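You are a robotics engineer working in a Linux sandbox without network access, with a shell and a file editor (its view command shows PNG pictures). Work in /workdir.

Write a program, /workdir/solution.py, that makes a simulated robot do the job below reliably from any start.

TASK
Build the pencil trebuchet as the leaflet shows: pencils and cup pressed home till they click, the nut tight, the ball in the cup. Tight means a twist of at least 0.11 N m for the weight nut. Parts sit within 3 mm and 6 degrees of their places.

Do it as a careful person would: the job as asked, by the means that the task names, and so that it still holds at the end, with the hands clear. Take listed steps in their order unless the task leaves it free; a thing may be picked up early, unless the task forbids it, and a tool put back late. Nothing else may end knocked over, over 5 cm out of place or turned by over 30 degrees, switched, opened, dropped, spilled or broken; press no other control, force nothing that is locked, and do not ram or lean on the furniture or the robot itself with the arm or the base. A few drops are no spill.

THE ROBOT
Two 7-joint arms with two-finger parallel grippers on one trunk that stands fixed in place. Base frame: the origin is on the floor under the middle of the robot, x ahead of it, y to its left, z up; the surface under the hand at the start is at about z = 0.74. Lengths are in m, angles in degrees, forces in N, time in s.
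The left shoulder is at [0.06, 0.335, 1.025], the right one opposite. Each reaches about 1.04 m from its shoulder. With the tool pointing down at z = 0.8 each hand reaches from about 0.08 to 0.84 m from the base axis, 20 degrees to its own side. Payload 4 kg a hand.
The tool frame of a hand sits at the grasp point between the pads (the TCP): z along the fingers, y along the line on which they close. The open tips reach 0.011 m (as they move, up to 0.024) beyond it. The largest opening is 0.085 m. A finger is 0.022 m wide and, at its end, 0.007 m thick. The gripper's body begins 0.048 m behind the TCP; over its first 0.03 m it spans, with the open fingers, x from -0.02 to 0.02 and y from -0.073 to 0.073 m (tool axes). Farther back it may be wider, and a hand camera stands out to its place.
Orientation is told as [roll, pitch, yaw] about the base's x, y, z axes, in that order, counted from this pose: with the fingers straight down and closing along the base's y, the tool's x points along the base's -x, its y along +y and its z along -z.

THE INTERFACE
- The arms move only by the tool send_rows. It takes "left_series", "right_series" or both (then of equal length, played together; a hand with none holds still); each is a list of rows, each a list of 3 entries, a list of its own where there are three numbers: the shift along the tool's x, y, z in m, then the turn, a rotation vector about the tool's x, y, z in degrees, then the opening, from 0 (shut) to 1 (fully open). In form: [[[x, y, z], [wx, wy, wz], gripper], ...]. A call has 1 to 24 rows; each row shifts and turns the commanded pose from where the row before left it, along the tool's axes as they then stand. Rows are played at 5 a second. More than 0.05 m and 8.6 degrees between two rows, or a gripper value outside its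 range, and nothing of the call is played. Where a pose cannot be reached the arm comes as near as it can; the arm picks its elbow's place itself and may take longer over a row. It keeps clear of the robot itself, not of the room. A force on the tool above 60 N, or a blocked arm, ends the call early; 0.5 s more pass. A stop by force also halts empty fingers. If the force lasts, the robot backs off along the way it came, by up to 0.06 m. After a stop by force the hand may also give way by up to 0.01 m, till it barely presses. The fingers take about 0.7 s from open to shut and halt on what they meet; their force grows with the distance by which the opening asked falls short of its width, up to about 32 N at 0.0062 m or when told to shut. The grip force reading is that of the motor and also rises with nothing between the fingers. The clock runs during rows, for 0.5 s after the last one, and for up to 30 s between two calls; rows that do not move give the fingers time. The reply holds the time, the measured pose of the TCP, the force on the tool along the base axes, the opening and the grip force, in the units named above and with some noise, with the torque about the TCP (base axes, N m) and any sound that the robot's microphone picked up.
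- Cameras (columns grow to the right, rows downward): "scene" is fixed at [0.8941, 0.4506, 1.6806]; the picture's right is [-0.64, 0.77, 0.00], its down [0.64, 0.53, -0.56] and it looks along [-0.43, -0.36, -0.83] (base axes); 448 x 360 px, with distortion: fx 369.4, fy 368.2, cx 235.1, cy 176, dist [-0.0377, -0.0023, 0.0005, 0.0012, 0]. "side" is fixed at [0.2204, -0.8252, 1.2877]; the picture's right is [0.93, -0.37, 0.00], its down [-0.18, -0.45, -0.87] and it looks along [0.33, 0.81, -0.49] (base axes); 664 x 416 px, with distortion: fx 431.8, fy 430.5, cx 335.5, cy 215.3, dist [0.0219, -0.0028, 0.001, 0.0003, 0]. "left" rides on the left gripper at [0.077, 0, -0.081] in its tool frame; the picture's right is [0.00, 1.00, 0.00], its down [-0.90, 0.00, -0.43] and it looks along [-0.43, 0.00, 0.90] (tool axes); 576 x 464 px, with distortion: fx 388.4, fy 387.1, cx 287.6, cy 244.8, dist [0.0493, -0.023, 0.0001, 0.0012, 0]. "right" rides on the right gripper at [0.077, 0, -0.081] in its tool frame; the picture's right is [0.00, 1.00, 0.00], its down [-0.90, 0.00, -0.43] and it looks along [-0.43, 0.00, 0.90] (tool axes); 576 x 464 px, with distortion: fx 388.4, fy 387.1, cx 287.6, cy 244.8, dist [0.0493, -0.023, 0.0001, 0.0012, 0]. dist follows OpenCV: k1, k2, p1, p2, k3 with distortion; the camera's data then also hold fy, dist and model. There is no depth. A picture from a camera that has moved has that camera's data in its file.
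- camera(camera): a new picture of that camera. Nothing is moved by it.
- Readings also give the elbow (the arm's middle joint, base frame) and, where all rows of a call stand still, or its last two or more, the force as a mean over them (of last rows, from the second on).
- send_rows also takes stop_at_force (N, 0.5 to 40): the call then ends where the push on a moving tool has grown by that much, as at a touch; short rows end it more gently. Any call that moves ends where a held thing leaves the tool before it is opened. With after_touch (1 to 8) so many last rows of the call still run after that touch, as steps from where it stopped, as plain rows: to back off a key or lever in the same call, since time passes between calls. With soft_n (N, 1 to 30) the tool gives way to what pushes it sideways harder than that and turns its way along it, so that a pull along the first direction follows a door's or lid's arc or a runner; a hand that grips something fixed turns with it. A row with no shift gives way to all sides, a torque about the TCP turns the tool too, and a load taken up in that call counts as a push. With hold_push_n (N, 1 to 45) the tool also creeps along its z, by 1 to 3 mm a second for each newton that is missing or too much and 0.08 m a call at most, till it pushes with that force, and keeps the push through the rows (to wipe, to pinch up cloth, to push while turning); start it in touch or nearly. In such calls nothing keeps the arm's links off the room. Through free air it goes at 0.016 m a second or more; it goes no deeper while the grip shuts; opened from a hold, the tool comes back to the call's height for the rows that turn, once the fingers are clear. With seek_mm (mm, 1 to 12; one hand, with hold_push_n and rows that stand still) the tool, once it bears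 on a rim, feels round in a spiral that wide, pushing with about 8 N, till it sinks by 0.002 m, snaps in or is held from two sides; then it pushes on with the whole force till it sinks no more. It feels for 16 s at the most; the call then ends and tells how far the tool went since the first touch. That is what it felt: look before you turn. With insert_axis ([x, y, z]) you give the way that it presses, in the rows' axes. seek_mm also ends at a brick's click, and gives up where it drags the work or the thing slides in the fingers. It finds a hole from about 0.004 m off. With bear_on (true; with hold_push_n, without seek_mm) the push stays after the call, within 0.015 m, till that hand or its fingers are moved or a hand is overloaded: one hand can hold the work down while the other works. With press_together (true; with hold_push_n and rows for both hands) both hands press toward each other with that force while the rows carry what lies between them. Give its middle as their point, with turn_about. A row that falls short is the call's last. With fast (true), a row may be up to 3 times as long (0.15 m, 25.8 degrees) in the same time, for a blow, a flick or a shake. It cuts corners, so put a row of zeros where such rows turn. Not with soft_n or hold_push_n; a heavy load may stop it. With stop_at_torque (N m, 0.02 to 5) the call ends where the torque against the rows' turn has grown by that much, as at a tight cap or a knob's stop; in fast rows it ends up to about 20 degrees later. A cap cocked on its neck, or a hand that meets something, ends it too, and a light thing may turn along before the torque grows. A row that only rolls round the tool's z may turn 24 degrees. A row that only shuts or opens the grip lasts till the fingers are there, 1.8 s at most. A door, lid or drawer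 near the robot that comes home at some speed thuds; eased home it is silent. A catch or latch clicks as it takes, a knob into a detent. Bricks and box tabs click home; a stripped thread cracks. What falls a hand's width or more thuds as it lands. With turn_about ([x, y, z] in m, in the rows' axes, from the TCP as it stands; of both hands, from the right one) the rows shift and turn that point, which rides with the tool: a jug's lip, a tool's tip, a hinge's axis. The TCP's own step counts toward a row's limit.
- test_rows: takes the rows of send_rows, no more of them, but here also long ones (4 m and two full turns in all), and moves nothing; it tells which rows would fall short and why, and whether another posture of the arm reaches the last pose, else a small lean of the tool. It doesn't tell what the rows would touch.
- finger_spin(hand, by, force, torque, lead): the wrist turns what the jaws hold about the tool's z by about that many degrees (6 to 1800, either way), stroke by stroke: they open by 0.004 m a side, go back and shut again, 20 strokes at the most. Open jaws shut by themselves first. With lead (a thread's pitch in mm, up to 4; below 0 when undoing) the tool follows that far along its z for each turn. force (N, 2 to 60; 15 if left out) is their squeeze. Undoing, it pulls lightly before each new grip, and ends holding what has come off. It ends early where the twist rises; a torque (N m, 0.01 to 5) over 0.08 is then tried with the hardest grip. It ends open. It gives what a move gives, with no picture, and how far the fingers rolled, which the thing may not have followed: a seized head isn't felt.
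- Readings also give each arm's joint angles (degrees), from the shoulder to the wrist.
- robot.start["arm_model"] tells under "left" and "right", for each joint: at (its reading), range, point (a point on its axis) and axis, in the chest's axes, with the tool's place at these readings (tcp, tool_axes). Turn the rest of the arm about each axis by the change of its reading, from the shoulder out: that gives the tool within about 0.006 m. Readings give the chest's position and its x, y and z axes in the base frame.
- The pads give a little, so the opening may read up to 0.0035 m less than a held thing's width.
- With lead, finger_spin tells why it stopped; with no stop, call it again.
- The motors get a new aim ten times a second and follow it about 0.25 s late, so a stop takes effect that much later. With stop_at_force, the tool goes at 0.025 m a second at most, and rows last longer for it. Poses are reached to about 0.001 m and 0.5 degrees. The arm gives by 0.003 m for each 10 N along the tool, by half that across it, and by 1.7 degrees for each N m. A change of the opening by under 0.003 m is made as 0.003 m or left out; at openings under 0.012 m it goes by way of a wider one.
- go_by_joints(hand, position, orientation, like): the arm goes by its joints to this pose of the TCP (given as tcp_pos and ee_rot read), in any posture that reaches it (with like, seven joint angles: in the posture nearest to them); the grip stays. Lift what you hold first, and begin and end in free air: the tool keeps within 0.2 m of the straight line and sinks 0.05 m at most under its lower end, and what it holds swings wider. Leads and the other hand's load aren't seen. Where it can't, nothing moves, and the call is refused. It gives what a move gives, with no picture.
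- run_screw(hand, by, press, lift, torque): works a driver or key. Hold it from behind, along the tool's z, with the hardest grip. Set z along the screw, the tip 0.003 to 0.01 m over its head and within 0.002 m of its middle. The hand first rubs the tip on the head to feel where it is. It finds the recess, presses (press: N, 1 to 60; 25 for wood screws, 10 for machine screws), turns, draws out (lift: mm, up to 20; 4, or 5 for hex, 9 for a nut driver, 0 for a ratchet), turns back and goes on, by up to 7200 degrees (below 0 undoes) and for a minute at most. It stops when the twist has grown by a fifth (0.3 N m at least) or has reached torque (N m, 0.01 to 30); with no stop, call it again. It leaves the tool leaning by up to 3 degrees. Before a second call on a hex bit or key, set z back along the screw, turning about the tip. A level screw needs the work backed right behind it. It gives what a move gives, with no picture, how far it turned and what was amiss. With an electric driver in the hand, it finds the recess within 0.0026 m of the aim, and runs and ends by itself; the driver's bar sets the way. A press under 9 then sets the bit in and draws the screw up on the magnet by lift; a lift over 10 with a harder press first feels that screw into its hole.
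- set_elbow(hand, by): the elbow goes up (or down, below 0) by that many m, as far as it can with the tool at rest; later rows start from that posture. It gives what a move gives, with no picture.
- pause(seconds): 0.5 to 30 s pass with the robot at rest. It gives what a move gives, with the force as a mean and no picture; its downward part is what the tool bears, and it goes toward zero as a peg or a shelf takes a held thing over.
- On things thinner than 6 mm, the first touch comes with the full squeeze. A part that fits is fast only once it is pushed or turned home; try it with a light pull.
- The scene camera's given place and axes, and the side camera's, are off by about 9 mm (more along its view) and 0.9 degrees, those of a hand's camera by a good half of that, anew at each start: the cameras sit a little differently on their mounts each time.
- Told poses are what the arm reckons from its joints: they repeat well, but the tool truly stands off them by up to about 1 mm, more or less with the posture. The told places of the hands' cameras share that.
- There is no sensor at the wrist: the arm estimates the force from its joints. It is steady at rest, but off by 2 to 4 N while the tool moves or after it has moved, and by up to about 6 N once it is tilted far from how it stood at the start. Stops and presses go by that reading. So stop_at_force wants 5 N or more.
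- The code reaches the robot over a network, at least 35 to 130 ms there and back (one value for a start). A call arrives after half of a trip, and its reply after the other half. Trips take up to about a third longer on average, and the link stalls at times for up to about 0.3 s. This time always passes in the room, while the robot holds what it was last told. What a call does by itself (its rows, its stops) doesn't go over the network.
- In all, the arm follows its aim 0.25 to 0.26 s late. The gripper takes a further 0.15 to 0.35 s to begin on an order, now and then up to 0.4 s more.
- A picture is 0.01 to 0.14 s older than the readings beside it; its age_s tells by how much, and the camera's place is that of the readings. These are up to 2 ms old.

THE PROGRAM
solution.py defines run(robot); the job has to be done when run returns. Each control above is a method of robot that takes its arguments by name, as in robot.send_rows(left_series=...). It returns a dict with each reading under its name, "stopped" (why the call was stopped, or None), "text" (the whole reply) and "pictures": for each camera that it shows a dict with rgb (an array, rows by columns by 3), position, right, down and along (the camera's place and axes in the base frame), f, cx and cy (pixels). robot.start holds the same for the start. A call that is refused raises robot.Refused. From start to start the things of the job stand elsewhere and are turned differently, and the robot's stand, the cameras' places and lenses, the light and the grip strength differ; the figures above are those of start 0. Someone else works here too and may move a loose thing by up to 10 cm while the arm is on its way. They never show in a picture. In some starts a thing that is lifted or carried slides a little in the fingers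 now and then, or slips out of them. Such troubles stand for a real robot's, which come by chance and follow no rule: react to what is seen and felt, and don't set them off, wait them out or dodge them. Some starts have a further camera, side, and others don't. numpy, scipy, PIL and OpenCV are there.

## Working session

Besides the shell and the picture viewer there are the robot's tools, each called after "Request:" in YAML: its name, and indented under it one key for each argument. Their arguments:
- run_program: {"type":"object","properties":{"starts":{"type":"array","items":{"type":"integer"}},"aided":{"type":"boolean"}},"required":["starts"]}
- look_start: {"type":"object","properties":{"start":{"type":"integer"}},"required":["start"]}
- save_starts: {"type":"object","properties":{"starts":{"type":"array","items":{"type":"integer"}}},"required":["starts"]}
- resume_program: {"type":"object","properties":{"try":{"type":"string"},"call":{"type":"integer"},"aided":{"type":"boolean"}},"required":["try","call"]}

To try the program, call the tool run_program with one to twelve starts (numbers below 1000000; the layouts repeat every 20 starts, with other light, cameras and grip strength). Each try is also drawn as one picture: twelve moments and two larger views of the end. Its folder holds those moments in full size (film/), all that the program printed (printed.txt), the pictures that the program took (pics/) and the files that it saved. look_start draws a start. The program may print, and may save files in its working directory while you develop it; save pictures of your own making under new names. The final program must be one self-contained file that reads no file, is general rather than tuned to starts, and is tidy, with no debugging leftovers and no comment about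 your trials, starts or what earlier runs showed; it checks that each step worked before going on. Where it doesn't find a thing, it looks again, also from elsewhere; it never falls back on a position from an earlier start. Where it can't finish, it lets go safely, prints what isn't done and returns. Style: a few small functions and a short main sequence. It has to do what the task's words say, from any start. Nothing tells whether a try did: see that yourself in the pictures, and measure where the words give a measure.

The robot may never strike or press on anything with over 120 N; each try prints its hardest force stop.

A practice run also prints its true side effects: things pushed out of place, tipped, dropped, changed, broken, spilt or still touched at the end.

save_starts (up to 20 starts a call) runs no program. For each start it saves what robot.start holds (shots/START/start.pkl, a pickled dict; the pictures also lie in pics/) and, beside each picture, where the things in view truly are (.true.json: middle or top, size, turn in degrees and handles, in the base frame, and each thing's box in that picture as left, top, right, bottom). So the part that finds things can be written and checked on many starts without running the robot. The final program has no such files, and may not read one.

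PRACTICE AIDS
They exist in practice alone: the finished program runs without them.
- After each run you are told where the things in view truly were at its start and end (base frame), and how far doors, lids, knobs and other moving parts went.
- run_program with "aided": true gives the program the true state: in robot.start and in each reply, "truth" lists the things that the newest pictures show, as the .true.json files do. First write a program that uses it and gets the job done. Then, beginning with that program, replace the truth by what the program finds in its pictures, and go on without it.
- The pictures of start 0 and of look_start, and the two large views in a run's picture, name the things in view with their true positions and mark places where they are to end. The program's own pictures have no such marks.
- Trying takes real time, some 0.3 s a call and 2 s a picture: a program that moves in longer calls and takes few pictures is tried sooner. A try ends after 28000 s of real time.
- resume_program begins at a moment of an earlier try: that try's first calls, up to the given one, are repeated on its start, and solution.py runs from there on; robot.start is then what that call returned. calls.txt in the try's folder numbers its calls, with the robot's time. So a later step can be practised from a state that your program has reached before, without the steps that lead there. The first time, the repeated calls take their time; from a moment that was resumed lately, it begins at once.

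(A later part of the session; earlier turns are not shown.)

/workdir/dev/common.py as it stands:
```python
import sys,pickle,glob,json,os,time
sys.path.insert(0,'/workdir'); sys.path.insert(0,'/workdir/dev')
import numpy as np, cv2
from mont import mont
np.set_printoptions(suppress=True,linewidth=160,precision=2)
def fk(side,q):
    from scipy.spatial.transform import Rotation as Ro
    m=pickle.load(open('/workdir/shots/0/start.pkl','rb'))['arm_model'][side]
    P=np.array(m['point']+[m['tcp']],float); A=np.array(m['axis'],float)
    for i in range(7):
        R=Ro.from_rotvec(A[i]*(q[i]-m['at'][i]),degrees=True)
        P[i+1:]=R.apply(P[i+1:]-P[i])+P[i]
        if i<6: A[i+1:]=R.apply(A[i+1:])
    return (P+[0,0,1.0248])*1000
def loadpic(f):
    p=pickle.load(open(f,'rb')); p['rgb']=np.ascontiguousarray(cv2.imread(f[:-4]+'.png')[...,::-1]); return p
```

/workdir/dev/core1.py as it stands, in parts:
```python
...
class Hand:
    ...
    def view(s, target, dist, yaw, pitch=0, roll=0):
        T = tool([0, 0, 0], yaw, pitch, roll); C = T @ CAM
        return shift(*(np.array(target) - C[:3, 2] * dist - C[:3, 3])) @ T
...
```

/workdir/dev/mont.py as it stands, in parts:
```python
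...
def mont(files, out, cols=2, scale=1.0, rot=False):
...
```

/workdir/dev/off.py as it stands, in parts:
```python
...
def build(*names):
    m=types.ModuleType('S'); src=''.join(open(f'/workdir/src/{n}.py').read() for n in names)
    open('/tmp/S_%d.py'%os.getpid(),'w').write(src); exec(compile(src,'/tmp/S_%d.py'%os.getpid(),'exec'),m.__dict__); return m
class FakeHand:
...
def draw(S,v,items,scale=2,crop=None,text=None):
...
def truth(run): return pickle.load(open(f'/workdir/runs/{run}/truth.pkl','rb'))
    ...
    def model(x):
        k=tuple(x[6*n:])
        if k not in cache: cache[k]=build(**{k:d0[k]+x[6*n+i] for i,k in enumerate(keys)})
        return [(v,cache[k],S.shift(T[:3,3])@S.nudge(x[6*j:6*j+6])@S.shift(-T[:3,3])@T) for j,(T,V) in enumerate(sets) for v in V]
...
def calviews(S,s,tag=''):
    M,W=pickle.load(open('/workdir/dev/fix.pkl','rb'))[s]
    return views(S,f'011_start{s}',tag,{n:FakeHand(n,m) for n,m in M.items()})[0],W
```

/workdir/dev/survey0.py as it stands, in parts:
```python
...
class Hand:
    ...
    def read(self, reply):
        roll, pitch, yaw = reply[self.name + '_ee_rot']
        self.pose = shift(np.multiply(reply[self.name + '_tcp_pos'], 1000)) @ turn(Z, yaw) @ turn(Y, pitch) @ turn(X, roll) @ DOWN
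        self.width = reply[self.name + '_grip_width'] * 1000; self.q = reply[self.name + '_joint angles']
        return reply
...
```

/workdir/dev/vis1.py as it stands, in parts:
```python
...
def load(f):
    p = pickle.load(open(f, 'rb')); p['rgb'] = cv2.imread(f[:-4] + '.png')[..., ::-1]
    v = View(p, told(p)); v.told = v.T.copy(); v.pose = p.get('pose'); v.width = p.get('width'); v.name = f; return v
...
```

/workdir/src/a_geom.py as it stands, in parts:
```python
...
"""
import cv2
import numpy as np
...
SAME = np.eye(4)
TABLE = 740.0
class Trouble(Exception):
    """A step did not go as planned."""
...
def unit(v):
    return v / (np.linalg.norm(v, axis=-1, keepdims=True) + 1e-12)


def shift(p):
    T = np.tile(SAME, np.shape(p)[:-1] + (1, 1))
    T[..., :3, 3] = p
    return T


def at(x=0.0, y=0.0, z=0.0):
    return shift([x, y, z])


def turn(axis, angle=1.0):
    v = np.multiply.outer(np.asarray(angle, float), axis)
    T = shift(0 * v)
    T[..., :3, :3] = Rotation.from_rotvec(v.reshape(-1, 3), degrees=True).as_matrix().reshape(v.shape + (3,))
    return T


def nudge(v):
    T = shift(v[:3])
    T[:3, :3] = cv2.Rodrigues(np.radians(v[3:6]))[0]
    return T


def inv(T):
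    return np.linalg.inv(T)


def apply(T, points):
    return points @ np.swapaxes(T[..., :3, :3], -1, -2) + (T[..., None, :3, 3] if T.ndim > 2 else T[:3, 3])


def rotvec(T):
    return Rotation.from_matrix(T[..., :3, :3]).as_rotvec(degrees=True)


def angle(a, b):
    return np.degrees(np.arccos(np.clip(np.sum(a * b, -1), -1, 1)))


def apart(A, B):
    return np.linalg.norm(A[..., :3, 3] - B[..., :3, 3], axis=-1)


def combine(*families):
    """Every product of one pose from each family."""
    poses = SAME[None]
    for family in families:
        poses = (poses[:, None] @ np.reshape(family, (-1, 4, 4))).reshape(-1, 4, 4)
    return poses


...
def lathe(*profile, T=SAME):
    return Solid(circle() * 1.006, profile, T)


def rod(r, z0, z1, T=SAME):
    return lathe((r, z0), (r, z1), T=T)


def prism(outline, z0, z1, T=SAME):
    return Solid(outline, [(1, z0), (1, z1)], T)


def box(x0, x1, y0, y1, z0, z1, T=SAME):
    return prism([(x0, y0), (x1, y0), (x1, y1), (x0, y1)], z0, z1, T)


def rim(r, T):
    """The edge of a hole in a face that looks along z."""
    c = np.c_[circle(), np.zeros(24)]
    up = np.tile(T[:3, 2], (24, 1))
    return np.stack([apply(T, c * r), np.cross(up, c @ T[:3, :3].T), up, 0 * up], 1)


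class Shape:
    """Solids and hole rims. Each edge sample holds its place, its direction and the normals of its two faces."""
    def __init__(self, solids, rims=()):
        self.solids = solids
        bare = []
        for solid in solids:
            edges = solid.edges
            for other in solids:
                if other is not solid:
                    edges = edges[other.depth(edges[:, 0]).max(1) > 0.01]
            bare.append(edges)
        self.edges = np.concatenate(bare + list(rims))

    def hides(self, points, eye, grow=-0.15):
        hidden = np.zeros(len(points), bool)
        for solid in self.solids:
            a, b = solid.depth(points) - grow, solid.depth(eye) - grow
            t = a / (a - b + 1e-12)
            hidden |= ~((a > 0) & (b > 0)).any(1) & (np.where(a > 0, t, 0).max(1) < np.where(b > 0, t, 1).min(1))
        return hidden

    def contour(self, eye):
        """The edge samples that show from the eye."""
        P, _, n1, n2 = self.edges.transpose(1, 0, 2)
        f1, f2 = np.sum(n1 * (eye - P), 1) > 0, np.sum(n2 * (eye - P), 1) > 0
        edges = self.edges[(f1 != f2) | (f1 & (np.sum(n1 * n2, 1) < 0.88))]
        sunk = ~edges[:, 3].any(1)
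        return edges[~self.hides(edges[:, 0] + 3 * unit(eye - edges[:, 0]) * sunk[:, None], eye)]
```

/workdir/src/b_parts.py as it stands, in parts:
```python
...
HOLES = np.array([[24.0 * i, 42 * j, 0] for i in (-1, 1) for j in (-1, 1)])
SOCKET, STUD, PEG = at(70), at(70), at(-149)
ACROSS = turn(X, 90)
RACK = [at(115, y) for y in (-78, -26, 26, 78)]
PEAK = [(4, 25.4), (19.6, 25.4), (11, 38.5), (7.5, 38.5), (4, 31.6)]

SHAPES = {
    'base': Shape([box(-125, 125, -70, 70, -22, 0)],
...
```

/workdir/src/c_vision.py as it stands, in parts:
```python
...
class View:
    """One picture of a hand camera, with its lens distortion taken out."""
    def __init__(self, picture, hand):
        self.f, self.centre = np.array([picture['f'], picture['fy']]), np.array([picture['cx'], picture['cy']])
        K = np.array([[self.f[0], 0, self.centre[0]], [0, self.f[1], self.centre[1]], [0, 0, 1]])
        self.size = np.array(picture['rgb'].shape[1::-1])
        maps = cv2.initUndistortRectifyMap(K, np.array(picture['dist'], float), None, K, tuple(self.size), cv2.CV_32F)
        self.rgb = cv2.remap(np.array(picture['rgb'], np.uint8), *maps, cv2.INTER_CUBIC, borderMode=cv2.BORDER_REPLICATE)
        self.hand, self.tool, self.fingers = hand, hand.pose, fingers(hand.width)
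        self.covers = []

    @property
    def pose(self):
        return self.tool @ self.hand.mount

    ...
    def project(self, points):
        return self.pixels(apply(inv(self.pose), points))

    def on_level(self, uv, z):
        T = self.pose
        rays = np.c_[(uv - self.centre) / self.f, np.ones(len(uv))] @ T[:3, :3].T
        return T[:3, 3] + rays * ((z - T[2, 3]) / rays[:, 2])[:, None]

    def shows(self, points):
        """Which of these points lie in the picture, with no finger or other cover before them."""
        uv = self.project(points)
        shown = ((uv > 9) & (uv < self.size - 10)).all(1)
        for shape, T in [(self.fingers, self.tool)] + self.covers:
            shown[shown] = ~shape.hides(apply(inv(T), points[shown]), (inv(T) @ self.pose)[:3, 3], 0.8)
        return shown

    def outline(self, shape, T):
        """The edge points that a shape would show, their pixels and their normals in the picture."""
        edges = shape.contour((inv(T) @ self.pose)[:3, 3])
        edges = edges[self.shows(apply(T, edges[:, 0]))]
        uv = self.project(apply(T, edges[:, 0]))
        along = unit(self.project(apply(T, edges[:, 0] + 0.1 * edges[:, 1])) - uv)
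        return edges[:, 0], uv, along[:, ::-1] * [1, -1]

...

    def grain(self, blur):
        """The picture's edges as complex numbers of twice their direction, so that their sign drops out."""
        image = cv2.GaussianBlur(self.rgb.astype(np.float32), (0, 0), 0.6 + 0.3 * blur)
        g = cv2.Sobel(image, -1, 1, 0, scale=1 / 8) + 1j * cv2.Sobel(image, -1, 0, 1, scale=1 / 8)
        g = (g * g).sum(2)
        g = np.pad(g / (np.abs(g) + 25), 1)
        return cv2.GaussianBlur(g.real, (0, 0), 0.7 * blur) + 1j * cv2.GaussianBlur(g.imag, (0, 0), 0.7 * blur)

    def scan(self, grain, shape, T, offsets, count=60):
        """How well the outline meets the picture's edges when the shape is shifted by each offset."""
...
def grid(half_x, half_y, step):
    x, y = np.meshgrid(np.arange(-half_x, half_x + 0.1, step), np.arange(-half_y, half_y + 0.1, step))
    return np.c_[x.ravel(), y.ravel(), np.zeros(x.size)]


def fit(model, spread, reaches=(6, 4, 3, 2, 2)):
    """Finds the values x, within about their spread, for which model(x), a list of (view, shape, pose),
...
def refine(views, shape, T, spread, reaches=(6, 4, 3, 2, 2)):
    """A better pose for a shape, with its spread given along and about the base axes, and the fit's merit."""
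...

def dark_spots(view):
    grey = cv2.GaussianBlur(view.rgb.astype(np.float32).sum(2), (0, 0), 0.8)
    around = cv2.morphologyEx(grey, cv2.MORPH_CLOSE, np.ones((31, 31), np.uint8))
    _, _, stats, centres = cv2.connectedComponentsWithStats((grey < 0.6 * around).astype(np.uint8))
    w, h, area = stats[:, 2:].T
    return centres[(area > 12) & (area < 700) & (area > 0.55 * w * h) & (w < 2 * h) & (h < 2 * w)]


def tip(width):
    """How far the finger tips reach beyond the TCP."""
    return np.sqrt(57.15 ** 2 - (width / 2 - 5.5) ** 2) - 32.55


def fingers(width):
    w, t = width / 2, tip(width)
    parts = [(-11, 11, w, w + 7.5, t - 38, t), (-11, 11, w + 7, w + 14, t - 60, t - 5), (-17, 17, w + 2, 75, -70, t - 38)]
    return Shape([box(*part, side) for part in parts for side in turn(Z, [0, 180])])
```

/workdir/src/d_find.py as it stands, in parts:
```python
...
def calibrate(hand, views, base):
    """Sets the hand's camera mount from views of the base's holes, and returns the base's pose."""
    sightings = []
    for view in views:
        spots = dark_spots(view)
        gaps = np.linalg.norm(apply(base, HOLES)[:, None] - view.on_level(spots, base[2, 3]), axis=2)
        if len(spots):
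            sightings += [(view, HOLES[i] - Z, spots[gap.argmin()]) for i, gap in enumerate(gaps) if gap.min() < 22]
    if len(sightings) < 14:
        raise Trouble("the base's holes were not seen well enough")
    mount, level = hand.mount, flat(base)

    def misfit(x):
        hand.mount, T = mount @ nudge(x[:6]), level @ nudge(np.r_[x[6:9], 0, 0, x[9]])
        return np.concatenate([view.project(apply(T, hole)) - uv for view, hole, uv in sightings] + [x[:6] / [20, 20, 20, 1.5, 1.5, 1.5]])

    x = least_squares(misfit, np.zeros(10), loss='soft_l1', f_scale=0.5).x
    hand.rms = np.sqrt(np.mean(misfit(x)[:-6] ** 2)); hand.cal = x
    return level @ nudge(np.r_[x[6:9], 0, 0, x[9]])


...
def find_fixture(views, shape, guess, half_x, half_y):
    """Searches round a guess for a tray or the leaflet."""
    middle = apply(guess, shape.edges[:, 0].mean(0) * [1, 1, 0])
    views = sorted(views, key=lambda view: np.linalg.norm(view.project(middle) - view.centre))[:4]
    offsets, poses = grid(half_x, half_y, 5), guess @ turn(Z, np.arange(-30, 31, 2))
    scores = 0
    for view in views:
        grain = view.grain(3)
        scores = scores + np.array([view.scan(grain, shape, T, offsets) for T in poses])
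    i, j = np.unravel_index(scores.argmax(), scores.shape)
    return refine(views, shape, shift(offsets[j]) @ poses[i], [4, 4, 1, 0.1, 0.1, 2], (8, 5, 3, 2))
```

View /workdir/pics/m1.png

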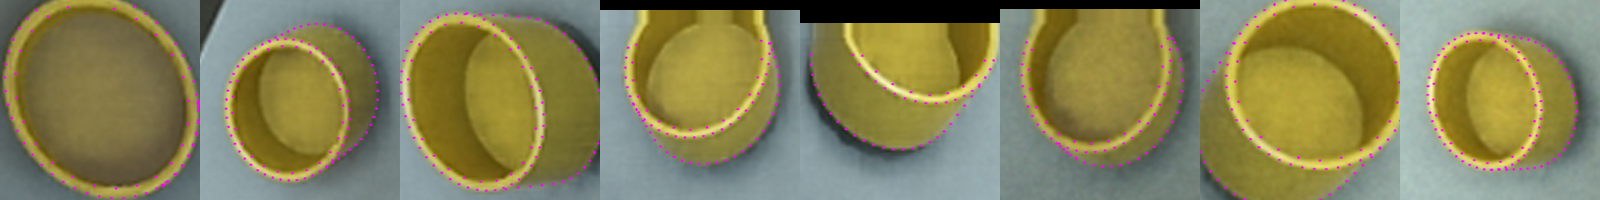

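```bash
cd /workdir/src && python3 - <<'EOF'
s=open('b_parts.py').read()
s=s[:s.index("SHAPES = {")]+'''FLIP, HALF, ROUND = turn(X, [0, 180]), turn(Z, [0, 180]), turn(Z, np.arange(0, 360, 15))

SHAPES = {
    'base': Shape([box(-125, 125, -70, 70, -20.3, 0)], [rim(4.2, shift(h - Z)) for h in HOLES] + [rim(14.6, SOCKET)]),
    'left tray': Shape([box(-150, 150, -110, 110, -9, 0), box(100, 130, -100, 100, 0, 26)]
                       + [rod(3.4, 0, 11.4, at(-65) @ slot) for slot in RACK]
                       + [box(-84.5, 6, y - 4, y + 4, 0, 8.4) for y in (5, 55)]),
    'right tray': Shape([box(-150, 150, -110, 110, -9, 0), box(55, 65, 43, 75, 0, 11), box(-65, -55, 43, 75, 0, 15),
                         rod(10.5, 0, 4, at(-95, -5)), rod(17.3, 0, 4.3, at(110, -70))]),
    'leaflet': Shape([box(0, 297, -210, 210, -2, 0, at(z=5) @ turn(Y, -60))]),
    'pencil': Shape([lathe((3.5, 0), (3.6, 173.5), (2.4, 175))]),
    'grip': Shape([rod(7.9, -17, 17)], [rim(4.5, side @ at(z=17)) for side in FLIP]),
    'brace': Shape([box(-55, 55, -10, 10, -5.5, 5.5)], [rim(4.4, side @ at(x, 0, 4.4)) for side in FLIP for x in (-42, 42)]),
    'block': Shape([box(-35, 35, -9, 9, 0, 25.4)] + [prism(PEAK, -9, 9, side @ ACROSS) for side in HALF],
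                   [rim(5.7, at(x) @ FLIP[1]) for x in (-24, 24)]),
    'prop': Shape([lathe((13.8, 0), (13.8, 10), (7.6, 14.2)), rod(5.6, 14.2, 157), lathe((6.1, 157), (8.8, 163), (8.8, 171))]),
    'arm': Shape([box(-20, 89.6, -8.8, 8.8, -5.6, 5.6), box(-158, -20, -5.8, 5.8, -2.6, 2.6), rod(3.3, -55, 55, ACROSS),
                  rod(6.9, 26.9, 31.1, ACROSS), rod(6.9, -31.1, -26.9, ACROSS),
                  rod(16.9, 5.6, 9.1, STUD), rod(2.9, 9.1, 54.4, STUD), rod(2.9, 2.6, 7.8, PEG)]),
    'weight': Shape([rod(16.7, -4.5, 4.5)], [rim(3.6, side @ at(z=3.4)) for side in FLIP]),
    'nut': Shape([rod(6.8, 0, 5), rod(12.9, 5, 13.7)], [rim(3.4, at(z=13.2)), rim(3.4, FLIP[1])]),
    'cup': Shape([rod(7, 0, 6.8), rod(14.9, 6.8, 20.1)], [rim(13.4, at(z=20.1))]),
    'ball': Shape([lathe(*[(11 * np.cos(a), 11 * np.sin(a)) for a in np.radians(np.arange(-80, 81, 20))])]),
}

# Ranges of hue and of saturation (%), once the picture is balanced on the base's wood.
COLOURS = {'pencil': (70, 165, 25, 100), 'grip': (18, 35, 58, 100), 'brace': (38, 56, 14, 36), 'block': (200, 235, 35, 100),
           'prop': (-10, 20, 35, 100), 'arm': (33, 43, 26, 45), 'weight': (-60, 300, 0, 18), 'nut': (43, 58, 38, 100),
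           'cup': (43, 58, 42, 100), 'ball': (34, 45, 39, 60)}


def lying(axis, tilts, step, span=360):
    return combine(turn(Z, np.arange(0, span, step)), turn(axis, tilts))


# The ways in which a loose part may rest.
RESTS = {'pencil': lying(X, [90], 4), 'prop': np.r_[[SAME], lying(X, [88], 4)], 'arm': lying(X, [0], 4),
         'grip': np.r_[[SAME], lying(X, [60, 90], 15)], 'brace': lying(X, [0, 90], 6, 180),
         'block': lying(X, [-90, -45, 0, 45, 90], 8, 180), 'weight': np.r_[[SAME], lying(X, [25], 45)],
         'nut': np.r_[FLIP, lying(X, [25, 90], 30)], 'cup': np.r_[FLIP, lying(X, [25, 90], 30)], 'ball': SAME[None]}


class Thing:
    def __init__(self, kind, pose, placed=False):
        self.kind, self.shape, self.pose, self.placed = kind, SHAPES[kind], pose, placed

    @property
    def middle(self):
        return apply(self.pose, self.shape.middle)
'''
open('b_parts.py','w').write(s)
s=open('a_geom.py').read()
s=s.replace("""        self.edges = np.concatenate(bare + list(rims))
""","""        self.edges = np.concatenate(bare + list(rims))
        self.points = self.edges[:, 0]
        self.middle = (self.points.min(0) + self.points.max(0)) / 2
        self.radius = np.linalg.norm(self.points - self.middle, axis=1).max()
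""")
open('a_geom.py','w').write(s)
s=open('c_vision.py').read()
s=s.replace('''    def grain(self, blur):''','''    def coloured(self, kind):
        hue, saturation, value = cv2.split(cv2.cvtColor((self.rgb * self.hand.balance).astype(np.float32), cv2.COLOR_RGB2HSV))
        h0, h1, s0, s1 = COLOURS[kind]
        return ((hue - h0) % 360 <= h1 - h0) & (saturation >= s0 / 100) & (saturation <= s1 / 100) & (value > 30)

    def colour_share(self, kind, T):
        """Which share of a part's inside has its colour in the picture."""
        points = apply(T, np.vstack([s.corners * k + s.corners.mean(0) * (1 - k)
                                     for s in SHAPES[kind].solids[:2] for k in (0.4, 0.75)]))
        u, v = self.project(points[self.shows(points)]).round().astype(int).T
        return self.coloured(kind)[v, u].sum() / (len(u) + 1)

    def grain(self, blur):''')
open('c_vision.py','w').write(s)
s=open('d_find.py').read()
s=s.replace("shape.edges[:, 0].mean(0) * [1, 1, 0]","shape.middle * [1, 1, 0]")
s=s.replace("loss='soft_l1'","loss='soft_l1'")
s=s.replace('''    hand.rms =''','''    wood = apply(base, grid(100, 60, 10))
    pixels = [view.rgb[v, u] for view in views for u, v in view.project(wood[view.shows(wood)]).astype(int)]
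    hand.balance = np.array([210, 200, 165]) / np.median(pixels, 0)
    hand.rms =''')
s+='''

class Heights:
    """The top of whatever stands on the table, on a 1 mm grid, widened by several margins."""
    CORNER, SIZE = np.array([100, -720]), (900, 1500)

    def __init__(self, things, wall):
        top = np.full(self.SIZE, TABLE, np.float32)
        top[:, int(wall - self.CORNER[1]):] = 2000
        for thing in things:
            for solid in thing.shape.solids:
                corners = apply(thing.pose, solid.corners)[:, :2] - self.CORNER
                (i0, j0), (i1, j1) = np.clip([corners.min(0), corners.max(0) + 2], 0, self.SIZE).astype(int)
                x, y = np.ogrid[i0:i1, j0:j1]
                a, b, c, d = (solid.planes @ inv(thing.pose)).T[:, :, None, None]
                z = -(a * (x + self.CORNER[0]) + b * (y + self.CORNER[1]) + d - 0.4) / np.where(abs(c) < 1e-6, 1e-6, c)
                high, low = np.where(c > -1e-6, z, 9e3).min(0), np.where(c > -1e-6, 0, z).max(0)
                top[i0:i1, j0:j1] = np.maximum(top[i0:i1, j0:j1], np.where(low <= high, high - 0.4, 0))
        self.maps = {0: top}

    def under(self, points, margin=0):
        if margin not in self.maps:
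            diamond = cv2.dilate(self.maps[0], cv2.getStructuringElement(cv2.MORPH_CROSS, (3, 3)), iterations=margin // 2)
            self.maps[margin] = cv2.dilate(diamond, None, iterations=margin - margin // 2)
        i, j = (np.clip(points[..., k] - self.CORNER[k] + 0.5, 0, self.SIZE[k] - 1).astype(int) for k in (0, 1))
        return self.maps[margin][i, j]

    def gap(self, points, margin):
        """The least height of the points over the map."""
        return (points[..., 2] - self.under(points, margin)).min(-1)


def clues(view, kind):
    """Pixels at which a part of this kind may be."""
    if kind in ('weight', 'brace'):
        return dark_spots(view)
    mask = cv2.morphologyEx(view.coloured(kind).astype(np.uint8), cv2.MORPH_OPEN, np.ones((3, 3), np.uint8))
    _, _, stats, centres = cv2.connectedComponentsWithStats(mask)
    area = stats[1:, 4] * ((view.pose[2, 3] - TABLE) / view.f[0]) ** 2
    return centres[1:][(area > 100) & (area < 5000)]


def recognise(views, grains, kind, spot, heights):
    """The best pose for a part that rests near the spot, and its merit."""
    shape = SHAPES[kind]
    offsets = grid(6 + shape.radius / 2.5, 6 + shape.radius / 2.5, 1.5 + shape.radius / 80)
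    found = []
    for rest in RESTS[kind]:
        T = rest @ shift(-shape.middle)
        T = at(*spot[:2], heights.under(spot) - apply(T, shape.points)[:, 2].min()) @ T
        scores = sum(view.scan(grain, shape, T, offsets) for view, grain in zip(views, grains))
        found.append((scores.max() + 0.04 * len(views) * (rest[2, 2] > 0.99), shift(offsets[scores.argmax()]) @ T))
    found.sort(key=lambda f: -f[0])
    fits = [refine(views, shape, T, [3, 3, 4, 7, 7, 5], (4, 3, 2, 2)) for _, T in found[:3]]
    T, merit = max(fits, key=lambda f: f[1])
    return T, merit * min(1, 1.8 * max(view.colour_share(kind, T) for view in views))
'''
open('d_find.py','w').write(s)
EOF
cd ../dev; cat > t_det.py <<'EOF'
from off import *
S=build('a_geom','b_parts','c_vision','d_find'); I=[]
for s in [int(a) for a in sys.argv[1:]]:
    V,W=calviews(S,s); t0=time.time(); tr=truth(f'011_start{s}')
    for n in('left','right'): S.calibrate([v.hand for v in V if n in v.name][0],[v for v in V if n in v.name],W['base'])
    V=[v for v in V if 'survey' in v.name]
    things=[S.Thing(k,T,True) for k,T in W.items()]; Hs=S.Heights(things,700)
    for v in V: v.covers=[(things[3].shape,things[3].pose)]
    G={v.name:v.grain(1.5) for v in V}; mid=(W['left tray'][:3,3]+W['right tray'][:3,3])/2; out=[]
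    for kind in('grip','block','weight','nut','cup','ball'):
        tried=[]
        for v in V:
            for uv in S.clues(v,kind):
                p=v.on_level(uv[None],752)[0]
                if not(-205<p[0]-mid[0]<360 and -560<p[1]-mid[1]<620) or not v.shows(p[None])[0] or Hs.under(p)>780: continue
                p=v.on_level(uv[None],Hs.under(p)+(12 if kind in('grip','block') else 9))[0]
                if any(np.linalg.norm(p-q)<r for q,r in tried): continue
                Vs=sorted([w for w in V if w.shows(p[None])[0]],key=lambda w:np.linalg.norm(w.pose[:3,3]-p))[:3]
                if not Vs: continue
                T,m=S.recognise(Vs,[G[w.name] for w in Vs],kind,p,Hs); th=S.Thing(kind,T); tried.append((p,8))
                if m>.35: tried.append((th.middle,th.shape.radius+3))
                if m>.25:
                    d=[(np.linalg.norm(np.array(t['centre'])*1000-th.middle),t['tilt']) for t in tr if kind in t['name']]
                    out.append(f"{kind} {m:.2f} t{S.angle(T[:3,2],S.Z):.0f}"+(f" e{min(d)[0]:.0f}/{min(d)[1]}" if d else f' {th.middle[:2].round()}'))
                    if kind in('nut','cup') or min(d)[0]>3 or m<.55: I.append(draw(S,Vs[0],[(th.shape,T)],2,130,f'{s} {kind} {m:.2f}'))
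    print(s,round(time.time()-t0,1),' | '.join(out))
mont(I,'/workdir/pics/m1.png',13)
EOF
python3 t_det.py 20 21 22 23 28 30 31 32 36
```

```text
20 13.6 grip 0.93 t0 e1/0 | grip 0.91 t1 e1/0 | grip 0.85 t1 e1/0 | grip 0.92 t1 e1/0 | block 0.88 t0 e1/0 | block 0.88 t0 e1/0 | weight 0.86 t1 e1/0 | weight 0.27 t22 e197/0 | weight 0.33 t0 e259/0 | weight 0.35 t3 e262/0 | weight 0.31 t4 e201/0 | weight 0.27 t1 e519/0 | weight 0.28 t1 e519/0 | weight 0.29 t23 e145/0 | weight 0.77 t1 e1/0 | weight 0.32 t20 e107/0 | weight 0.84 t2 e1/0 | weight 0.35 t9 e41/0 | weight 0.36 t24 e109/0 | nut 0.81 t2 [ 579. -469.] | nut 0.64 t5 [ 766. -301.] | cup 0.42 t24 [ 584. -470.] | cup 0.67 t1 [ 766. -301.] | ball 0.82 t1 e1/0
21 12.7 grip 0.89 t1 e0/0 | grip 0.75 t0 e1/0 | grip 0.81 t0 e1/0 | grip 0.82 t87 e1/90 | block 0.82 t0 e1/0 | block 0.81 t10 e1/11 | weight 0.30 t4 e191/0 | weight 0.78 t1 e2/0 | weight 0.32 t4 e380/0 | weight 0.29 t2 e379/0 | weight 0.29 t4 e190/0 | weight 0.88 t1 e0/0 | weight 0.88 t2 e1/0 | weight 0.26 t1 e13/0 | weight 0.32 t4 e379/0 | nut 0.78 t3 [ 310. -136.] | nut 0.47 t19 [ 630. -144.] | cup 0.41 t25 [ 314. -133.] | cup 0.58 t4 [ 628. -141.] | ball 0.83 t1 e1/0 | ball 0.32 t1 e366/0 | ball 0.27 t1 e225/0
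22 13.9 grip 0.92 t0 e1/0 | grip 0.87 t0 e1/0 | grip 0.76 t1 e0/0 | grip 0.90 t0 e0/0 | block 0.75 t0 e1/0 | block 0.70 t88 e1/90 | weight 0.87 t3 e1/0 | weight 0.28 t29 e226/0 | weight 0.29 t24 e302/0 | weight 0.25 t29 e218/22 | weight 0.28 t27 e300/0 | weight 0.26 t33 e540/0 | weight 0.26 t29 e539/0 | weight 0.28 t25 e541/0 | weight 0.25 t25 e453/0 | weight 0.27 t25 e541/0 | weight 0.27 t27 e300/0 | weight 0.71 t20 e0/22 | weight 0.88 t3 e1/0 | weight 0.28 t23 e117/0 | weight 0.42 t26 e71/22 | nut 0.90 t4 [291.  -5.] | nut 0.58 t22 [ 423. -289.] | cup 0.47 t25 [295.  -3.] | cup 0.60 t17 [ 422. -290.] | ball 0.74 t1 e1/0 | ball 0.31 t1 e427/0 | ball 0.28 t1 e329/0
23 13.3 grip 0.89 t1 e1/0 | grip 0.94 t1 e1/0 | grip 0.88 t0 e1/0 | grip 0.78 t89 e0/90 | block 0.86 t0 e2/0 | block 0.85 t1 e1/0 | weight 0.78 t3 e1/0 | weight 0.76 t1 e1/0 | weight 0.80 t2 e1/0 | weight 0.35 t4 e7/0 | nut 0.76 t2 [711. -79.] | nut 0.57 t5 [ 508. -473.] | cup 0.42 t5 [714. -79.] | cup 0.65 t2 [ 510. -473.] | ball 0.26 t2 e404/0 | ball 0.33 t1 e594/0 | ball 0.29 t0 e256/0 | ball 0.73 t0 e1/0
28 14.0 grip 0.87 t1 e1/0 | grip 0.83 t1 e2/0 | grip 0.90 t1 e1/0 | grip 0.81 t0 e1/0 | block 0.77 t1 e1/0 | block 0.80 t0 e1/0 | weight 0.26 t6 e290/0 | weight 0.26 t3 e290/0 | weight 0.26 t32 e378/0 | weight 0.70 t1 e1/0 | weight 0.31 t30 e81/0 | weight 0.32 t24 e80/0 | weight 0.83 t26 e2/28 | weight 0.32 t24 e80/0 | weight 0.25 t5 e290/0 | weight 0.83 t2 e2/0 | nut 0.53 t16 [ 434. -343.] | nut 0.86 t1 [ 480. -505.] | cup 0.62 t0 [ 431. -344.] | cup 0.39 t6 [ 482. -506.] | ball 0.86 t1 e1/0 | ball 0.26 t1 e376/0
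30 10.0 grip 0.92 t0 e1/0 | grip 0.94 t1 e1/0 | grip 0.93 t1 e1/0 | grip 0.93 t1 e1/0 | block 0.78 t1 e1/0 | block 0.80 t44 e1/43 | weight 0.30 t26 e104/0 | weight 0.30 t28 e94/0 | weight 0.84 t1 e1/0 | weight 0.28 t3 e706/0 | weight 0.27 t5 e704/0 | weight 0.76 t2 e1/0 | weight 0.33 t2 e32/0 | weight 0.83 t1 e1/0 | nut 0.57 t24 [ 466. -270.] | nut 0.60 t2 [683. 190.] | cup 0.41 t4 [ 465. -273.] | cup 0.62 t1 [683. 188.] | ball 0.85 t2 e1/0 | ball 0.38 t0 e289/0
31 10.5 grip 0.84 t0 e1/0 | grip 0.71 t1 e1/0 | grip 0.91 t1 e1/0 | grip 0.62 t90 e1/90 | block 0.74 t0 e3/0 | block 0.78 t1 e1/0 | weight 0.73 t1 e2/0 | weight 0.26 t3 e218/0 | weight 0.65 t1 e2/0 | weight 0.41 t30 e181/0 | weight 0.84 t5 e2/0 | weight 0.28 t32 e230/0 | nut 0.53 t20 [ 347. -161.] | nut 0.79 t2 [ 478. -388.] | cup 0.58 t4 [ 346. -159.] | cup 0.50 t12 [ 480. -388.] | ball 0.32 t1 e706/0 | ball 0.27 t1 e708/0 | ball 0.87 t0 e2/0 | ball 0.33 t1 e706/0
32 12.0 grip 0.93 t0 e1/0 | grip 0.82 t1 e0/0 | grip 0.91 t0 e1/0 | grip 0.89 t1 e1/0 | block 0.86 t1 e0/0 | block 0.80 t0 e1/0 | weight 0.83 t2 e0/0 | weight 0.80 t23 e1/24 | weight 0.33 t23 e110/0 | weight 0.32 t23 e110/0 | weight 0.88 t1 e1/0 | weight 0.33 t23 e110/0 | weight 0.42 t21 e49/0 | weight 0.33 t23 e110/0 | nut 0.91 t3 [642. -32.] | nut 0.62 t4 [ 730. -384.] | cup 0.63 t20 [ 733. -386.] | cup 0.40 t26 [646. -29.] | ball 0.31 t0 e222/0 | ball 0.88 t1 e1/0 | ball 0.28 t1 e638/0
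36 13.0 grip 0.95 t1 e0/0 | grip 0.89 t0 e1/0 | grip 0.62 t58 e1/59 | grip 0.83 t1 e0/0 | block 0.91 t0 e1/0 | block 0.80 t0 e1/0 | weight 0.85 t2 e1/0 | weight 0.79 t1 e0/0 | weight 0.89 t3 e1/0 | weight 0.25 t25 e136/0 | weight 0.25 t25 e136/0 | weight 0.31 t21 e290/0 | weight 0.26 t24 e513/0 | weight 0.26 t24 e513/0 | weight 0.30 t4 e105/0 | weight 0.28 t22 e74/0 | nut 0.83 t2 [678. -33.] | nut 0.66 t4 [ 729. -300.] | cup 0.49 t6 [681. -32.] | cup 0.61 t2 [ 729. -299.] | ball 0.91 t1 e0/0
```

View /workdir/pics/m1.png

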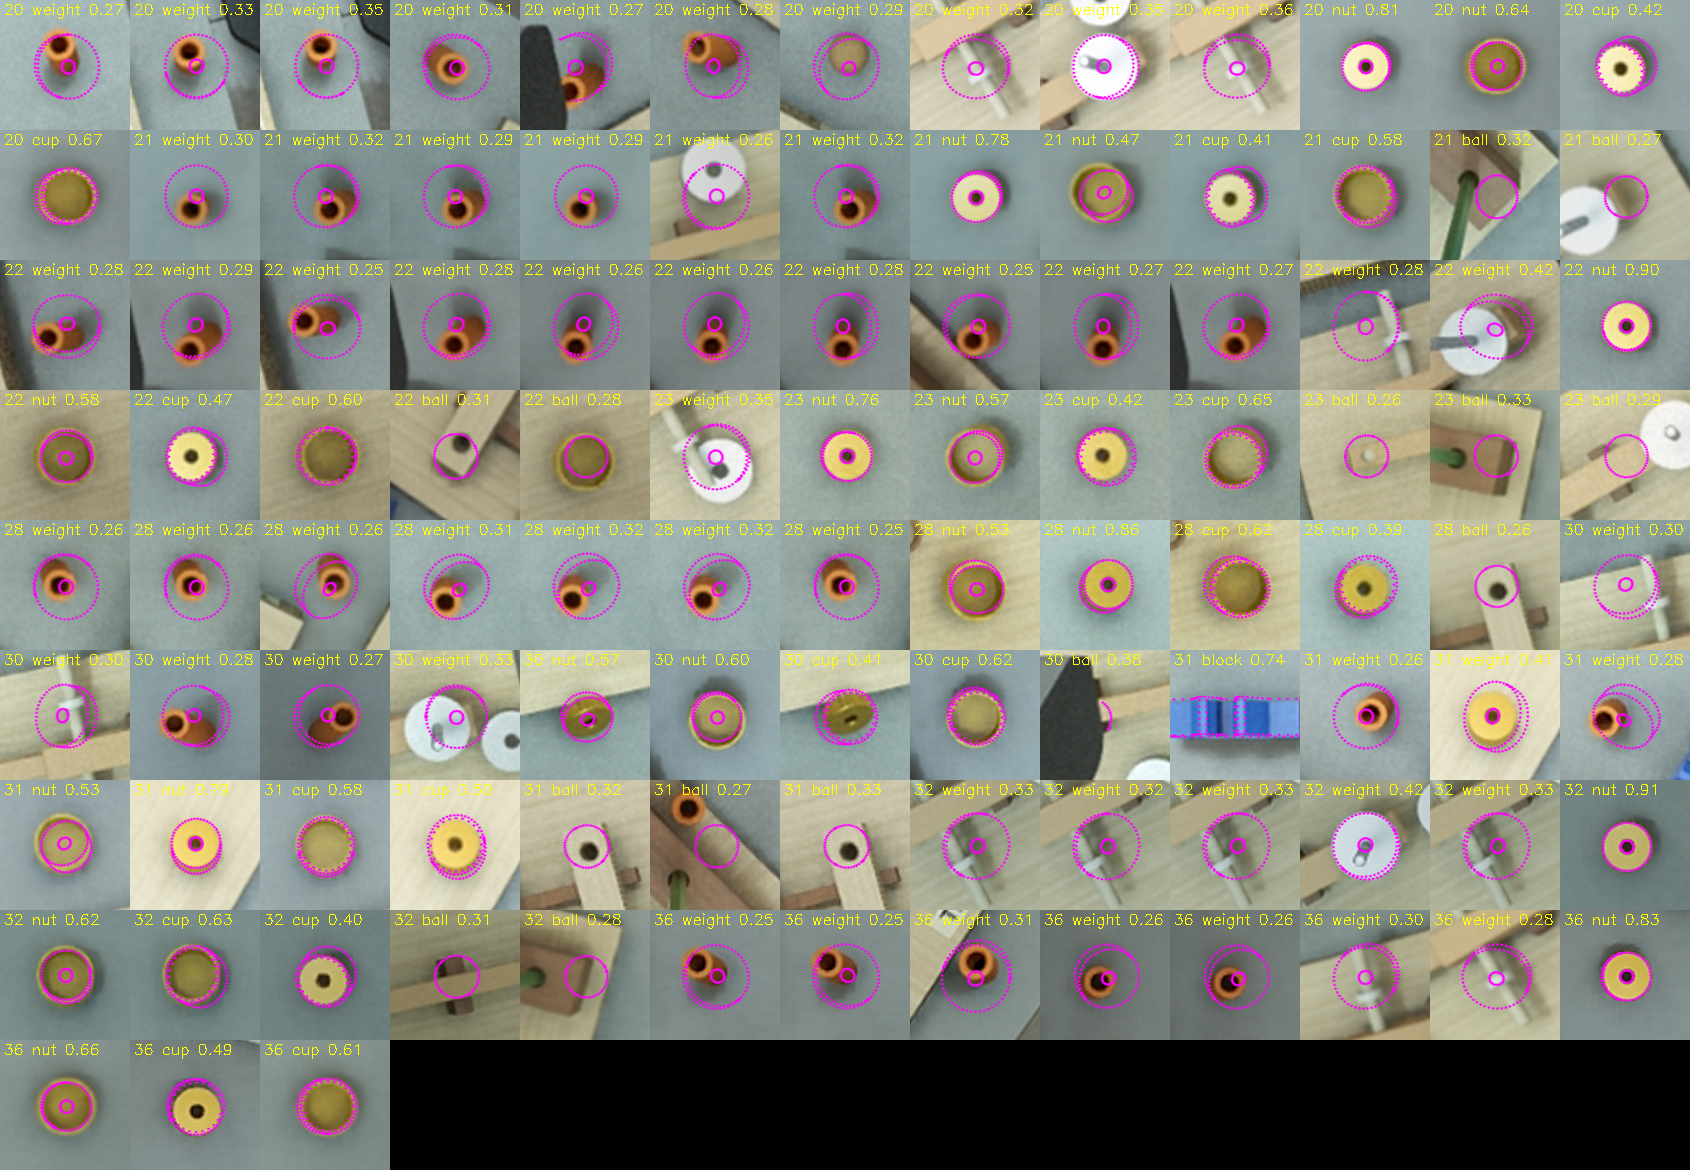

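```bash
cd /workdir/src && python3 - <<'EOF'
s=open('d_find.py').read()
s=s.replace("""    return T, merit * min(1, 1.8 * max(view.colour_share(kind, T) for view in views))
""","""    if kind in ('nut', 'cup'):
        middle = apply(T, shape.middle)
        pierced = any((np.linalg.norm(view.on_level(dark_spots(view), middle[2] + 6) - middle, axis=1) < 9).any() for view in views)
        merit *= 1.15 if pierced == (kind == 'nut') else 0.7
    return T, merit * min(1, 1.8 * max(view.colour_share(kind, T) for view in views))
""")
open('d_find.py','w').write(s)
s=open('c_vision.py').read()
s=s.replace("""        self.hand, self.tool, self.fingers = hand, hand.pose, fingers(hand.width)
        self.covers = []
""","""        self.hand, self.tool = hand, hand.pose
        self.fingers, self.covers = Thing('hand', hand.pose, fingers(hand.width)), []
""")
s=s.replace("""        for shape, T in [(self.fingers, self.tool)] + self.covers:
            shown[shown] = ~shape.hides(apply(inv(T), points[shown]), (inv(T) @ self.pose)[:3, 3], 0.8)
""","""        for cover in [self.fingers] + self.covers:
            if cover.shape is not own or apart(cover.pose, T) > 7:
                M = inv(cover.pose)
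                shown[shown] = ~cover.shape.hides(apply(M, points[shown]), (M @ self.pose)[:3, 3], 0.6)
""").replace("def shows(self, points):","def shows(self, points, own=None, T=None):").replace("self.shows(apply(T, edges[:, 0]))","self.shows(apply(T, edges[:, 0]), shape, T)")
s=s.replace("if cover.shape is not own or apart(cover.pose, T) > 7:\n                M = inv(cover.pose)\n                shown[shown]","M = inv(cover.pose)\n            shown[shown]").replace("def shows(self, points, own=None, T=None):","def shows(self, points):").replace("self.shows(apply(T, edges[:, 0]), shape, T)","self.shows(apply(T, edges[:, 0]))")
s=s.replace('''def dark_spots(view):''','''def locate(view, things, spread, search=6, axes=SAME):
    """The small move that puts these things onto the picture, and its merit. The spread holds along the given axes."""
    pivot = shift(np.mean([thing.middle for thing in things], 0) - axes[:3, 3]) @ axes
    offsets = grid(search, search, max(0.5, search / 16)) @ axes[:3, :3].T
    grain = view.grain(1)
    scores = sum(view.scan(grain, thing.shape, thing.pose, offsets) for thing in things) / len(things)
    start = shift(offsets[np.argmax(scores - 0.05 * (np.linalg.norm(offsets, axis=1) / search) ** 2)]) @ pivot

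    def move(x):
        return start @ nudge(x) @ inv(pivot)

    x, merit = fit(lambda x: [(view, thing.shape, move(x) @ thing.pose) for thing in things], spread, (4, 3, 2, 2))
    return move(x), merit


def dark_spots(view):''')
s=s.replace("""        edges = shape.contour((inv(T) @ self.pose)[:3, 3])
        edges = edges[np.linspace""","""        edges = shape.contour((inv(T) @ self.pose)[:3, 3])
        edges = edges[np.linspace""")
open('c_vision.py','w').write(s)
s=open('b_parts.py').read()
s=s.replace("""    def __init__(self, kind, pose, placed=False):
        self.kind, self.shape, self.pose, self.placed = kind, SHAPES[kind], pose, placed
""","""    def __init__(self, kind, pose, shape=None):
        self.kind, self.pose, self.shape = kind, pose, shape or SHAPES[kind]
""")
s=s.replace('''class Thing:''','''COUNTS = {'pencil': 4, 'prop': 1, 'arm': 1, 'brace': 2, 'grip': 4, 'block': 2, 'nut': 1, 'cup': 1, 'weight': 3, 'ball': 1}

# The turns that leave a part the same.
SYMMETRY = {'pencil': ROUND, 'grip': combine(ROUND, FLIP), 'brace': combine(HALF, FLIP), 'block': HALF, 'prop': ROUND,
            'arm': SAME[None], 'weight': combine(ROUND, FLIP), 'nut': ROUND, 'cup': ROUND, 'ball': ROUND}

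# Where the pads may meet a part (they close along y), its width there, and how far the tips may reach past that point.
HOLDS = {'pencil': [(at(z=158), 7.2, [16])], 'grip': [(at(z=6), 15.8, [10, 6])], 'brace': [(SAME, 20, [6, 3])],
         'block': [(at(z=14), 18, [9, 4, 0]), (at(z=13) @ turn(Z, 90), 70, [9, 5, 2])], 'prop': [(at(z=165), 17.6, [14])],
         'arm': [(at(x) @ side, 17.6, [6, 3]) for x in (22, 36) for side in HALF], 'weight': [(SAME, 33.4, [2.5, 0.5, -1])],
         'nut': [(at(z=9.5), 26, [5, 2.5, 0.5])], 'cup': [(at(z=13.5), 29.8, [6, 2])], 'ball': [(SAME, 22, [4])]}


class Thing:''')
open('b_parts.py','w').write(s)
EOF
cat > e_hand.py <<'EOF'


# ---------------------------------------------------------------- moving

DOWN = np.diag([-1.0, 1.0, -1.0, 1.0])
LENS = turn(Y, -25.4) @ turn(Z, 90)
ROOM = 4.0


def fill(x, y0, y1, z0, z1, step):
    """Points through a box and through its mirror image in y."""
    axes = [np.linspace(a, b, int(np.ceil((b - a) / step)) + 1) for a, b in (x, (y0, y1), (z0, z1))]
    points = np.stack(np.meshgrid(*axes), -1).reshape(-1, 3)
    return np.vstack([points, points * [1, -1, 1]])


@lru_cache(None)
def envelope(width, room):
    """Points of the fingers, as they close on a width from some room on each side, and points of the hand behind them."""
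    w, t = width / 2, tip(width)
    tips = [fill((-11, 11), w, w + room + 7.5, t, t, 3), fill((-11, 11), w, w + room + 13, t - 36, t - 6, 6)]
    body = [fill((-15, 15), w + 10, w + room + 26, t - 40, t - 40, 10), fill((-20, 20), 5, 62 + w / 4, -72, -48, 12),
            fill((-52, 38), 6, 18, -122, -82, 14), fill((-28, 28), 30, 30, -150, -98, 14), fill((68, 103), 5, 15, -118, -84, 12),
            fill((38, 80), 7, 48, -175, -140, 15), fill((-45, 45), 15, 45, -350, -170, 30)]
    return np.vstack(tips), np.vstack(body)


def between(A, B, step, other_way=False):
    """Poses from A to B in steps that a row allows; the tool swings the short way and rolls either way."""
    swing = A[:3, :3].T @ unit(np.cross(A[:3, 2], B[:3, 2])) * angle(A[:3, 2], B[:3, 2])
    roll = rotvec(inv(A @ turn(swing)) @ B)[2]
    roll -= np.copysign(360, roll) * other_way
    count = int(max(apart(A, B) / step, np.hypot(np.linalg.norm(swing), roll) / 8) + 0.999) or 1
    k = np.arange(1, count + 1) / count
    return shift(np.outer(k, B[:3, 3] - A[:3, 3])) @ A @ turn(swing, k) @ turn(Z, roll * k)


class Hand:
    def __init__(self, robot, name):
        self.robot, self.name, self.side = robot, name, 1 if name == 'left' else -1
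        self.model = {key: np.array(value) for key, value in robot.start['arm_model'][name].items()}
        self.model['point'] = 1000 * (self.model['point'] + robot.start['chest position'])
        self.mount, self.balance, self.wall = at(77, 0, -81) @ LENS, np.ones(3), 550.0
        self.read(robot.start)
        self.first = self.aim = self.pose
        self.opening, self.part, self.held = 85.0, None, None

    def read(self, reply):
        roll, pitch, yaw = reply[self.name + '_ee_rot']
        self.pose = shift(np.multiply(reply[self.name + '_tcp_pos'], 1000)) @ turn(Z, yaw) @ turn(Y, pitch) @ turn(X, roll) @ DOWN
        self.width, self.force = 1000 * reply[self.name + '_grip_width'], np.array(reply[self.name + '_ft_force'])
        self.joints = np.array(reply[self.name + '_joint angles'])
        if getattr(self, 'part', None):
            self.part.pose = self.pose @ self.held
        return reply

    def posture(self, T):
        """With the elbow at its top: the wrist's distance from the shoulder, its bend and its roll."""
        z = T[..., :3, 2]
        span = T[..., :3, 3] - 310 * z - self.model['point'][1]
        length, u = np.linalg.norm(span, axis=-1, keepdims=True), unit(span)
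        a = np.minimum((421 ** 2 - 314 ** 2 + length ** 2) / (2 * length), 421)
        forearm = unit(span - a * u - np.sqrt(421 ** 2 - a * a) * unit(Z - u[..., 2:] * u))
        roll = np.arctan2(np.sum(forearm * T[..., :3, 1], -1), np.sum(forearm * T[..., :3, 0], -1))
        return length[..., 0], angle(forearm, z), np.degrees(roll)

    def strain(self, T):
        """0 for a pose that is easy to hold, 1 at the edge of what the arm may do."""
        length, bend, roll = self.posture(T)
        wrist_y = T[..., 1, 3] - 310 * T[..., 1, 2]
        return np.max([(length - 660) / 60, (360 - length) / 60, (bend - 90) / 20, (30 - bend) / 18, (abs(roll) - 130) / 30,
                       (wrist_y - self.wall + 130) / 50, (T[..., 1, 3] - self.wall + 150) / 45, 0 * length], 0)

    def linkage(self, joints):
        M, points, axes = SAME, [], []
        for point, axis, by in zip(self.model['point'], self.model['axis'], joints - self.model['at']):
            points.append(apply(M, point))
            axes.append(M[:3, :3] @ axis)
            step = nudge(np.r_[0, 0, 0, axis * by])
            step[:3, 3] = point - step[:3, :3] @ point
            M = M @ step
        return M @ self.first, np.array(points), np.array(axes)

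    def can_follow(self, poses):
        """Plays the poses on the arm's model, with the least joint motion, and watches the joints' ends and the wall."""
        joints, (low, high) = self.joints, self.model['range'].T
        for goal in poses:
            for _ in range(2):
                T, points, axes = self.linkage(joints)
                J = np.vstack([np.cross(axes, T[:3, 3] - points).T / 1000, axes.T])
                error = np.r_[(goal[:3, 3] - T[:3, 3]) / 1000, cv2.Rodrigues(goal[:3, :3] @ T[:3, :3].T)[0].ravel()]
                joints = joints + np.degrees(J.T @ np.linalg.solve(J @ J.T + 1e-5 * np.eye(6), error))
            spare = np.minimum(joints - low, high - joints)
            if (spare < np.minimum(np.minimum(self.joints - low, high - self.joints) - 1, [4, 4, 4, 6, 4, 4, 4])).any() \
                    or apart(T, goal) > 8 or points[2:, 1].max() > self.wall - 60:
                return False
        return True

    def send(self, poses, **how):
        """Plays poses as rows. Returns whether a touch that was asked for ended them."""
        for first in range(0, len(poses), 24):
            rows = []
            for T in poses[first:first + 24]:
                step, self.aim = inv(self.aim) @ T, T
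                rows.append([(step[:3, 3] / 1000).tolist(), rotvec(step).tolist(), min(self.opening / 85, 1.0)])
            reply = self.read(self.robot.send_rows(**{self.name + '_series': rows}, **how))
            self.said, stopped = reply['text'], reply['stopped'] or ''
            if stopped or 'out of reach' in self.said:
                self.aim = self.pose
                if 'left the tool' in stopped:
                    raise Trouble('a part slipped out of the fingers')
                if not how or not stopped:
                    raise Trouble(f"the {self.name} arm {stopped or 'fell short'}")
                return True
        return False

    def move(self, T, step=30, **how):
        return self.send(between(self.aim, T, step), **how)

    def settle(self, T, within=0.3):
        """Goes to a pose and takes out what the arm is off by."""
        self.move(T @ inv(self.pose) @ self.aim if apart(self.pose, T) < 8 else T)
        for _ in range(4):
            off = T @ inv(self.pose)
            point = self.pose @ self.held if self.part else self.pose
            if np.linalg.norm((off @ point - point)[:2, 3]) < within:
                break
            self.move(off @ self.aim)

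    def set_opening(self, opening):
        self.opening = opening
        self.send([self.aim])

    def look(self):
        self.read(self.robot.pause(seconds=0.5))
        return View(self.robot.camera(camera=self.name)['pictures'][self.name], self)

    def gap(self, poses, heights):
        """How far the hand and its load stay over everything, with a wide berth."""
        width = round(self.width if self.part else max(self.width, self.opening))
        points = list(envelope(width, 0)) + ([apply(self.held, self.part.shape.points[::3])] if self.part else [])
        return heights.gap(apply(poses, np.vstack(points)), 12)

    def route(self, stops, other_way, heights):
        """A path through the stops that rises once, as far as needed, and comes down once."""
        level = np.r_[[self.aim], between(self.aim, stops[-1], 12, other_way)]
        k = np.linspace(0, 1, len(level))
        level = shift(np.outer(np.sin(np.pi * k), stops[0])) @ level
        need = np.maximum(0, 12 - self.gap(level, heights))
        need = np.maximum(need, np.maximum(np.r_[need[1:], 0], np.r_[0, need[:-1]]))
        lift = np.minimum(np.maximum.accumulate(need), np.maximum.accumulate(need[::-1])[::-1])
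        lifted = shift(np.outer(lift, Z)) @ level
        path = [self.aim]
        for i, T in enumerate(lifted):
            ends = i in (0, len(lifted) - 1)
            if ends or len(between(path[-1], lifted[i + 1], 35)) > 1 or abs(lift[i + 1] + lift[i - 1] - 2 * lift[i]) > 8:
                path += list(between(path[-1], T, 25 if i == 0 else 35)) + [T] * (ends and lift[i] > 0)
        return np.array(path[1:] + list(between(path[-1], stops[-1], 20)))

    def travel(self, T, heights):
        """Goes to a pose over and round whatever is in the way."""
        short = abs(self.posture(T)[2] - self.posture(self.aim)[2]) < 180
        bends = [0 * X] + [size * way for size in (70, 160) for way in (-X, Y, -Y, X)]
        for attempt in range(2):
            for other_way in (not short, short):
                paths = [self.route([bend, T], other_way, heights) for bend in (bends if apart(self.aim, T) > 70 else bends[:1])]
                for path in sorted(paths, key=lambda p: apart(p[1:], p[:-1]).sum() + p[:, 2, 3].max()):
                    if path[:, 2, 3].max() < 1250 and path[:, 0, 3].min() > 150 and self.can_follow(path):
                        return self.send(path)
            self.read(self.robot.set_elbow(hand=self.name, by=0.1))
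        raise Trouble(f'the {self.name} arm has no way to where it should go')

    def viewpoints(self, target, distance):
        """Tool poses from which the camera faces the target, and what each costs."""
        poses = combine(shift(target), ROUND, turn(Y, np.arange(-20, 31, 10)), turn(X, [-15, 0, 15]),
                        DOWN @ LENS @ at(z=-distance) @ inv(self.mount))
        strain = self.strain(poses)
        return poses, 3 * strain + 20 * (strain > 1)
EOF
sed -i 's/^import cv2$/from functools import lru_cache\n\nimport cv2/' a_geom.py
python3 -c "
import pickle; s=pickle.load(open('/workdir/shots/0/start.pkl','rb')); print([k for k in s])"
```

```text
['stopped', 'text', 't', 'left_tcp_pos', 'left_ee_rot', 'left_ft_force', 'left_torque', 'left_grip_width', 'left_grasp_force', 'left_joint angles', 'left_elbow', 'right_tcp_pos', 'right_ee_rot', 'right_ft_force', 'right_torque', 'right_grip_width', 'right_grasp_force', 'right_joint angles', 'right_elbow', 'chest position', 'chest axes', 'pictures', 'arm_model']
```

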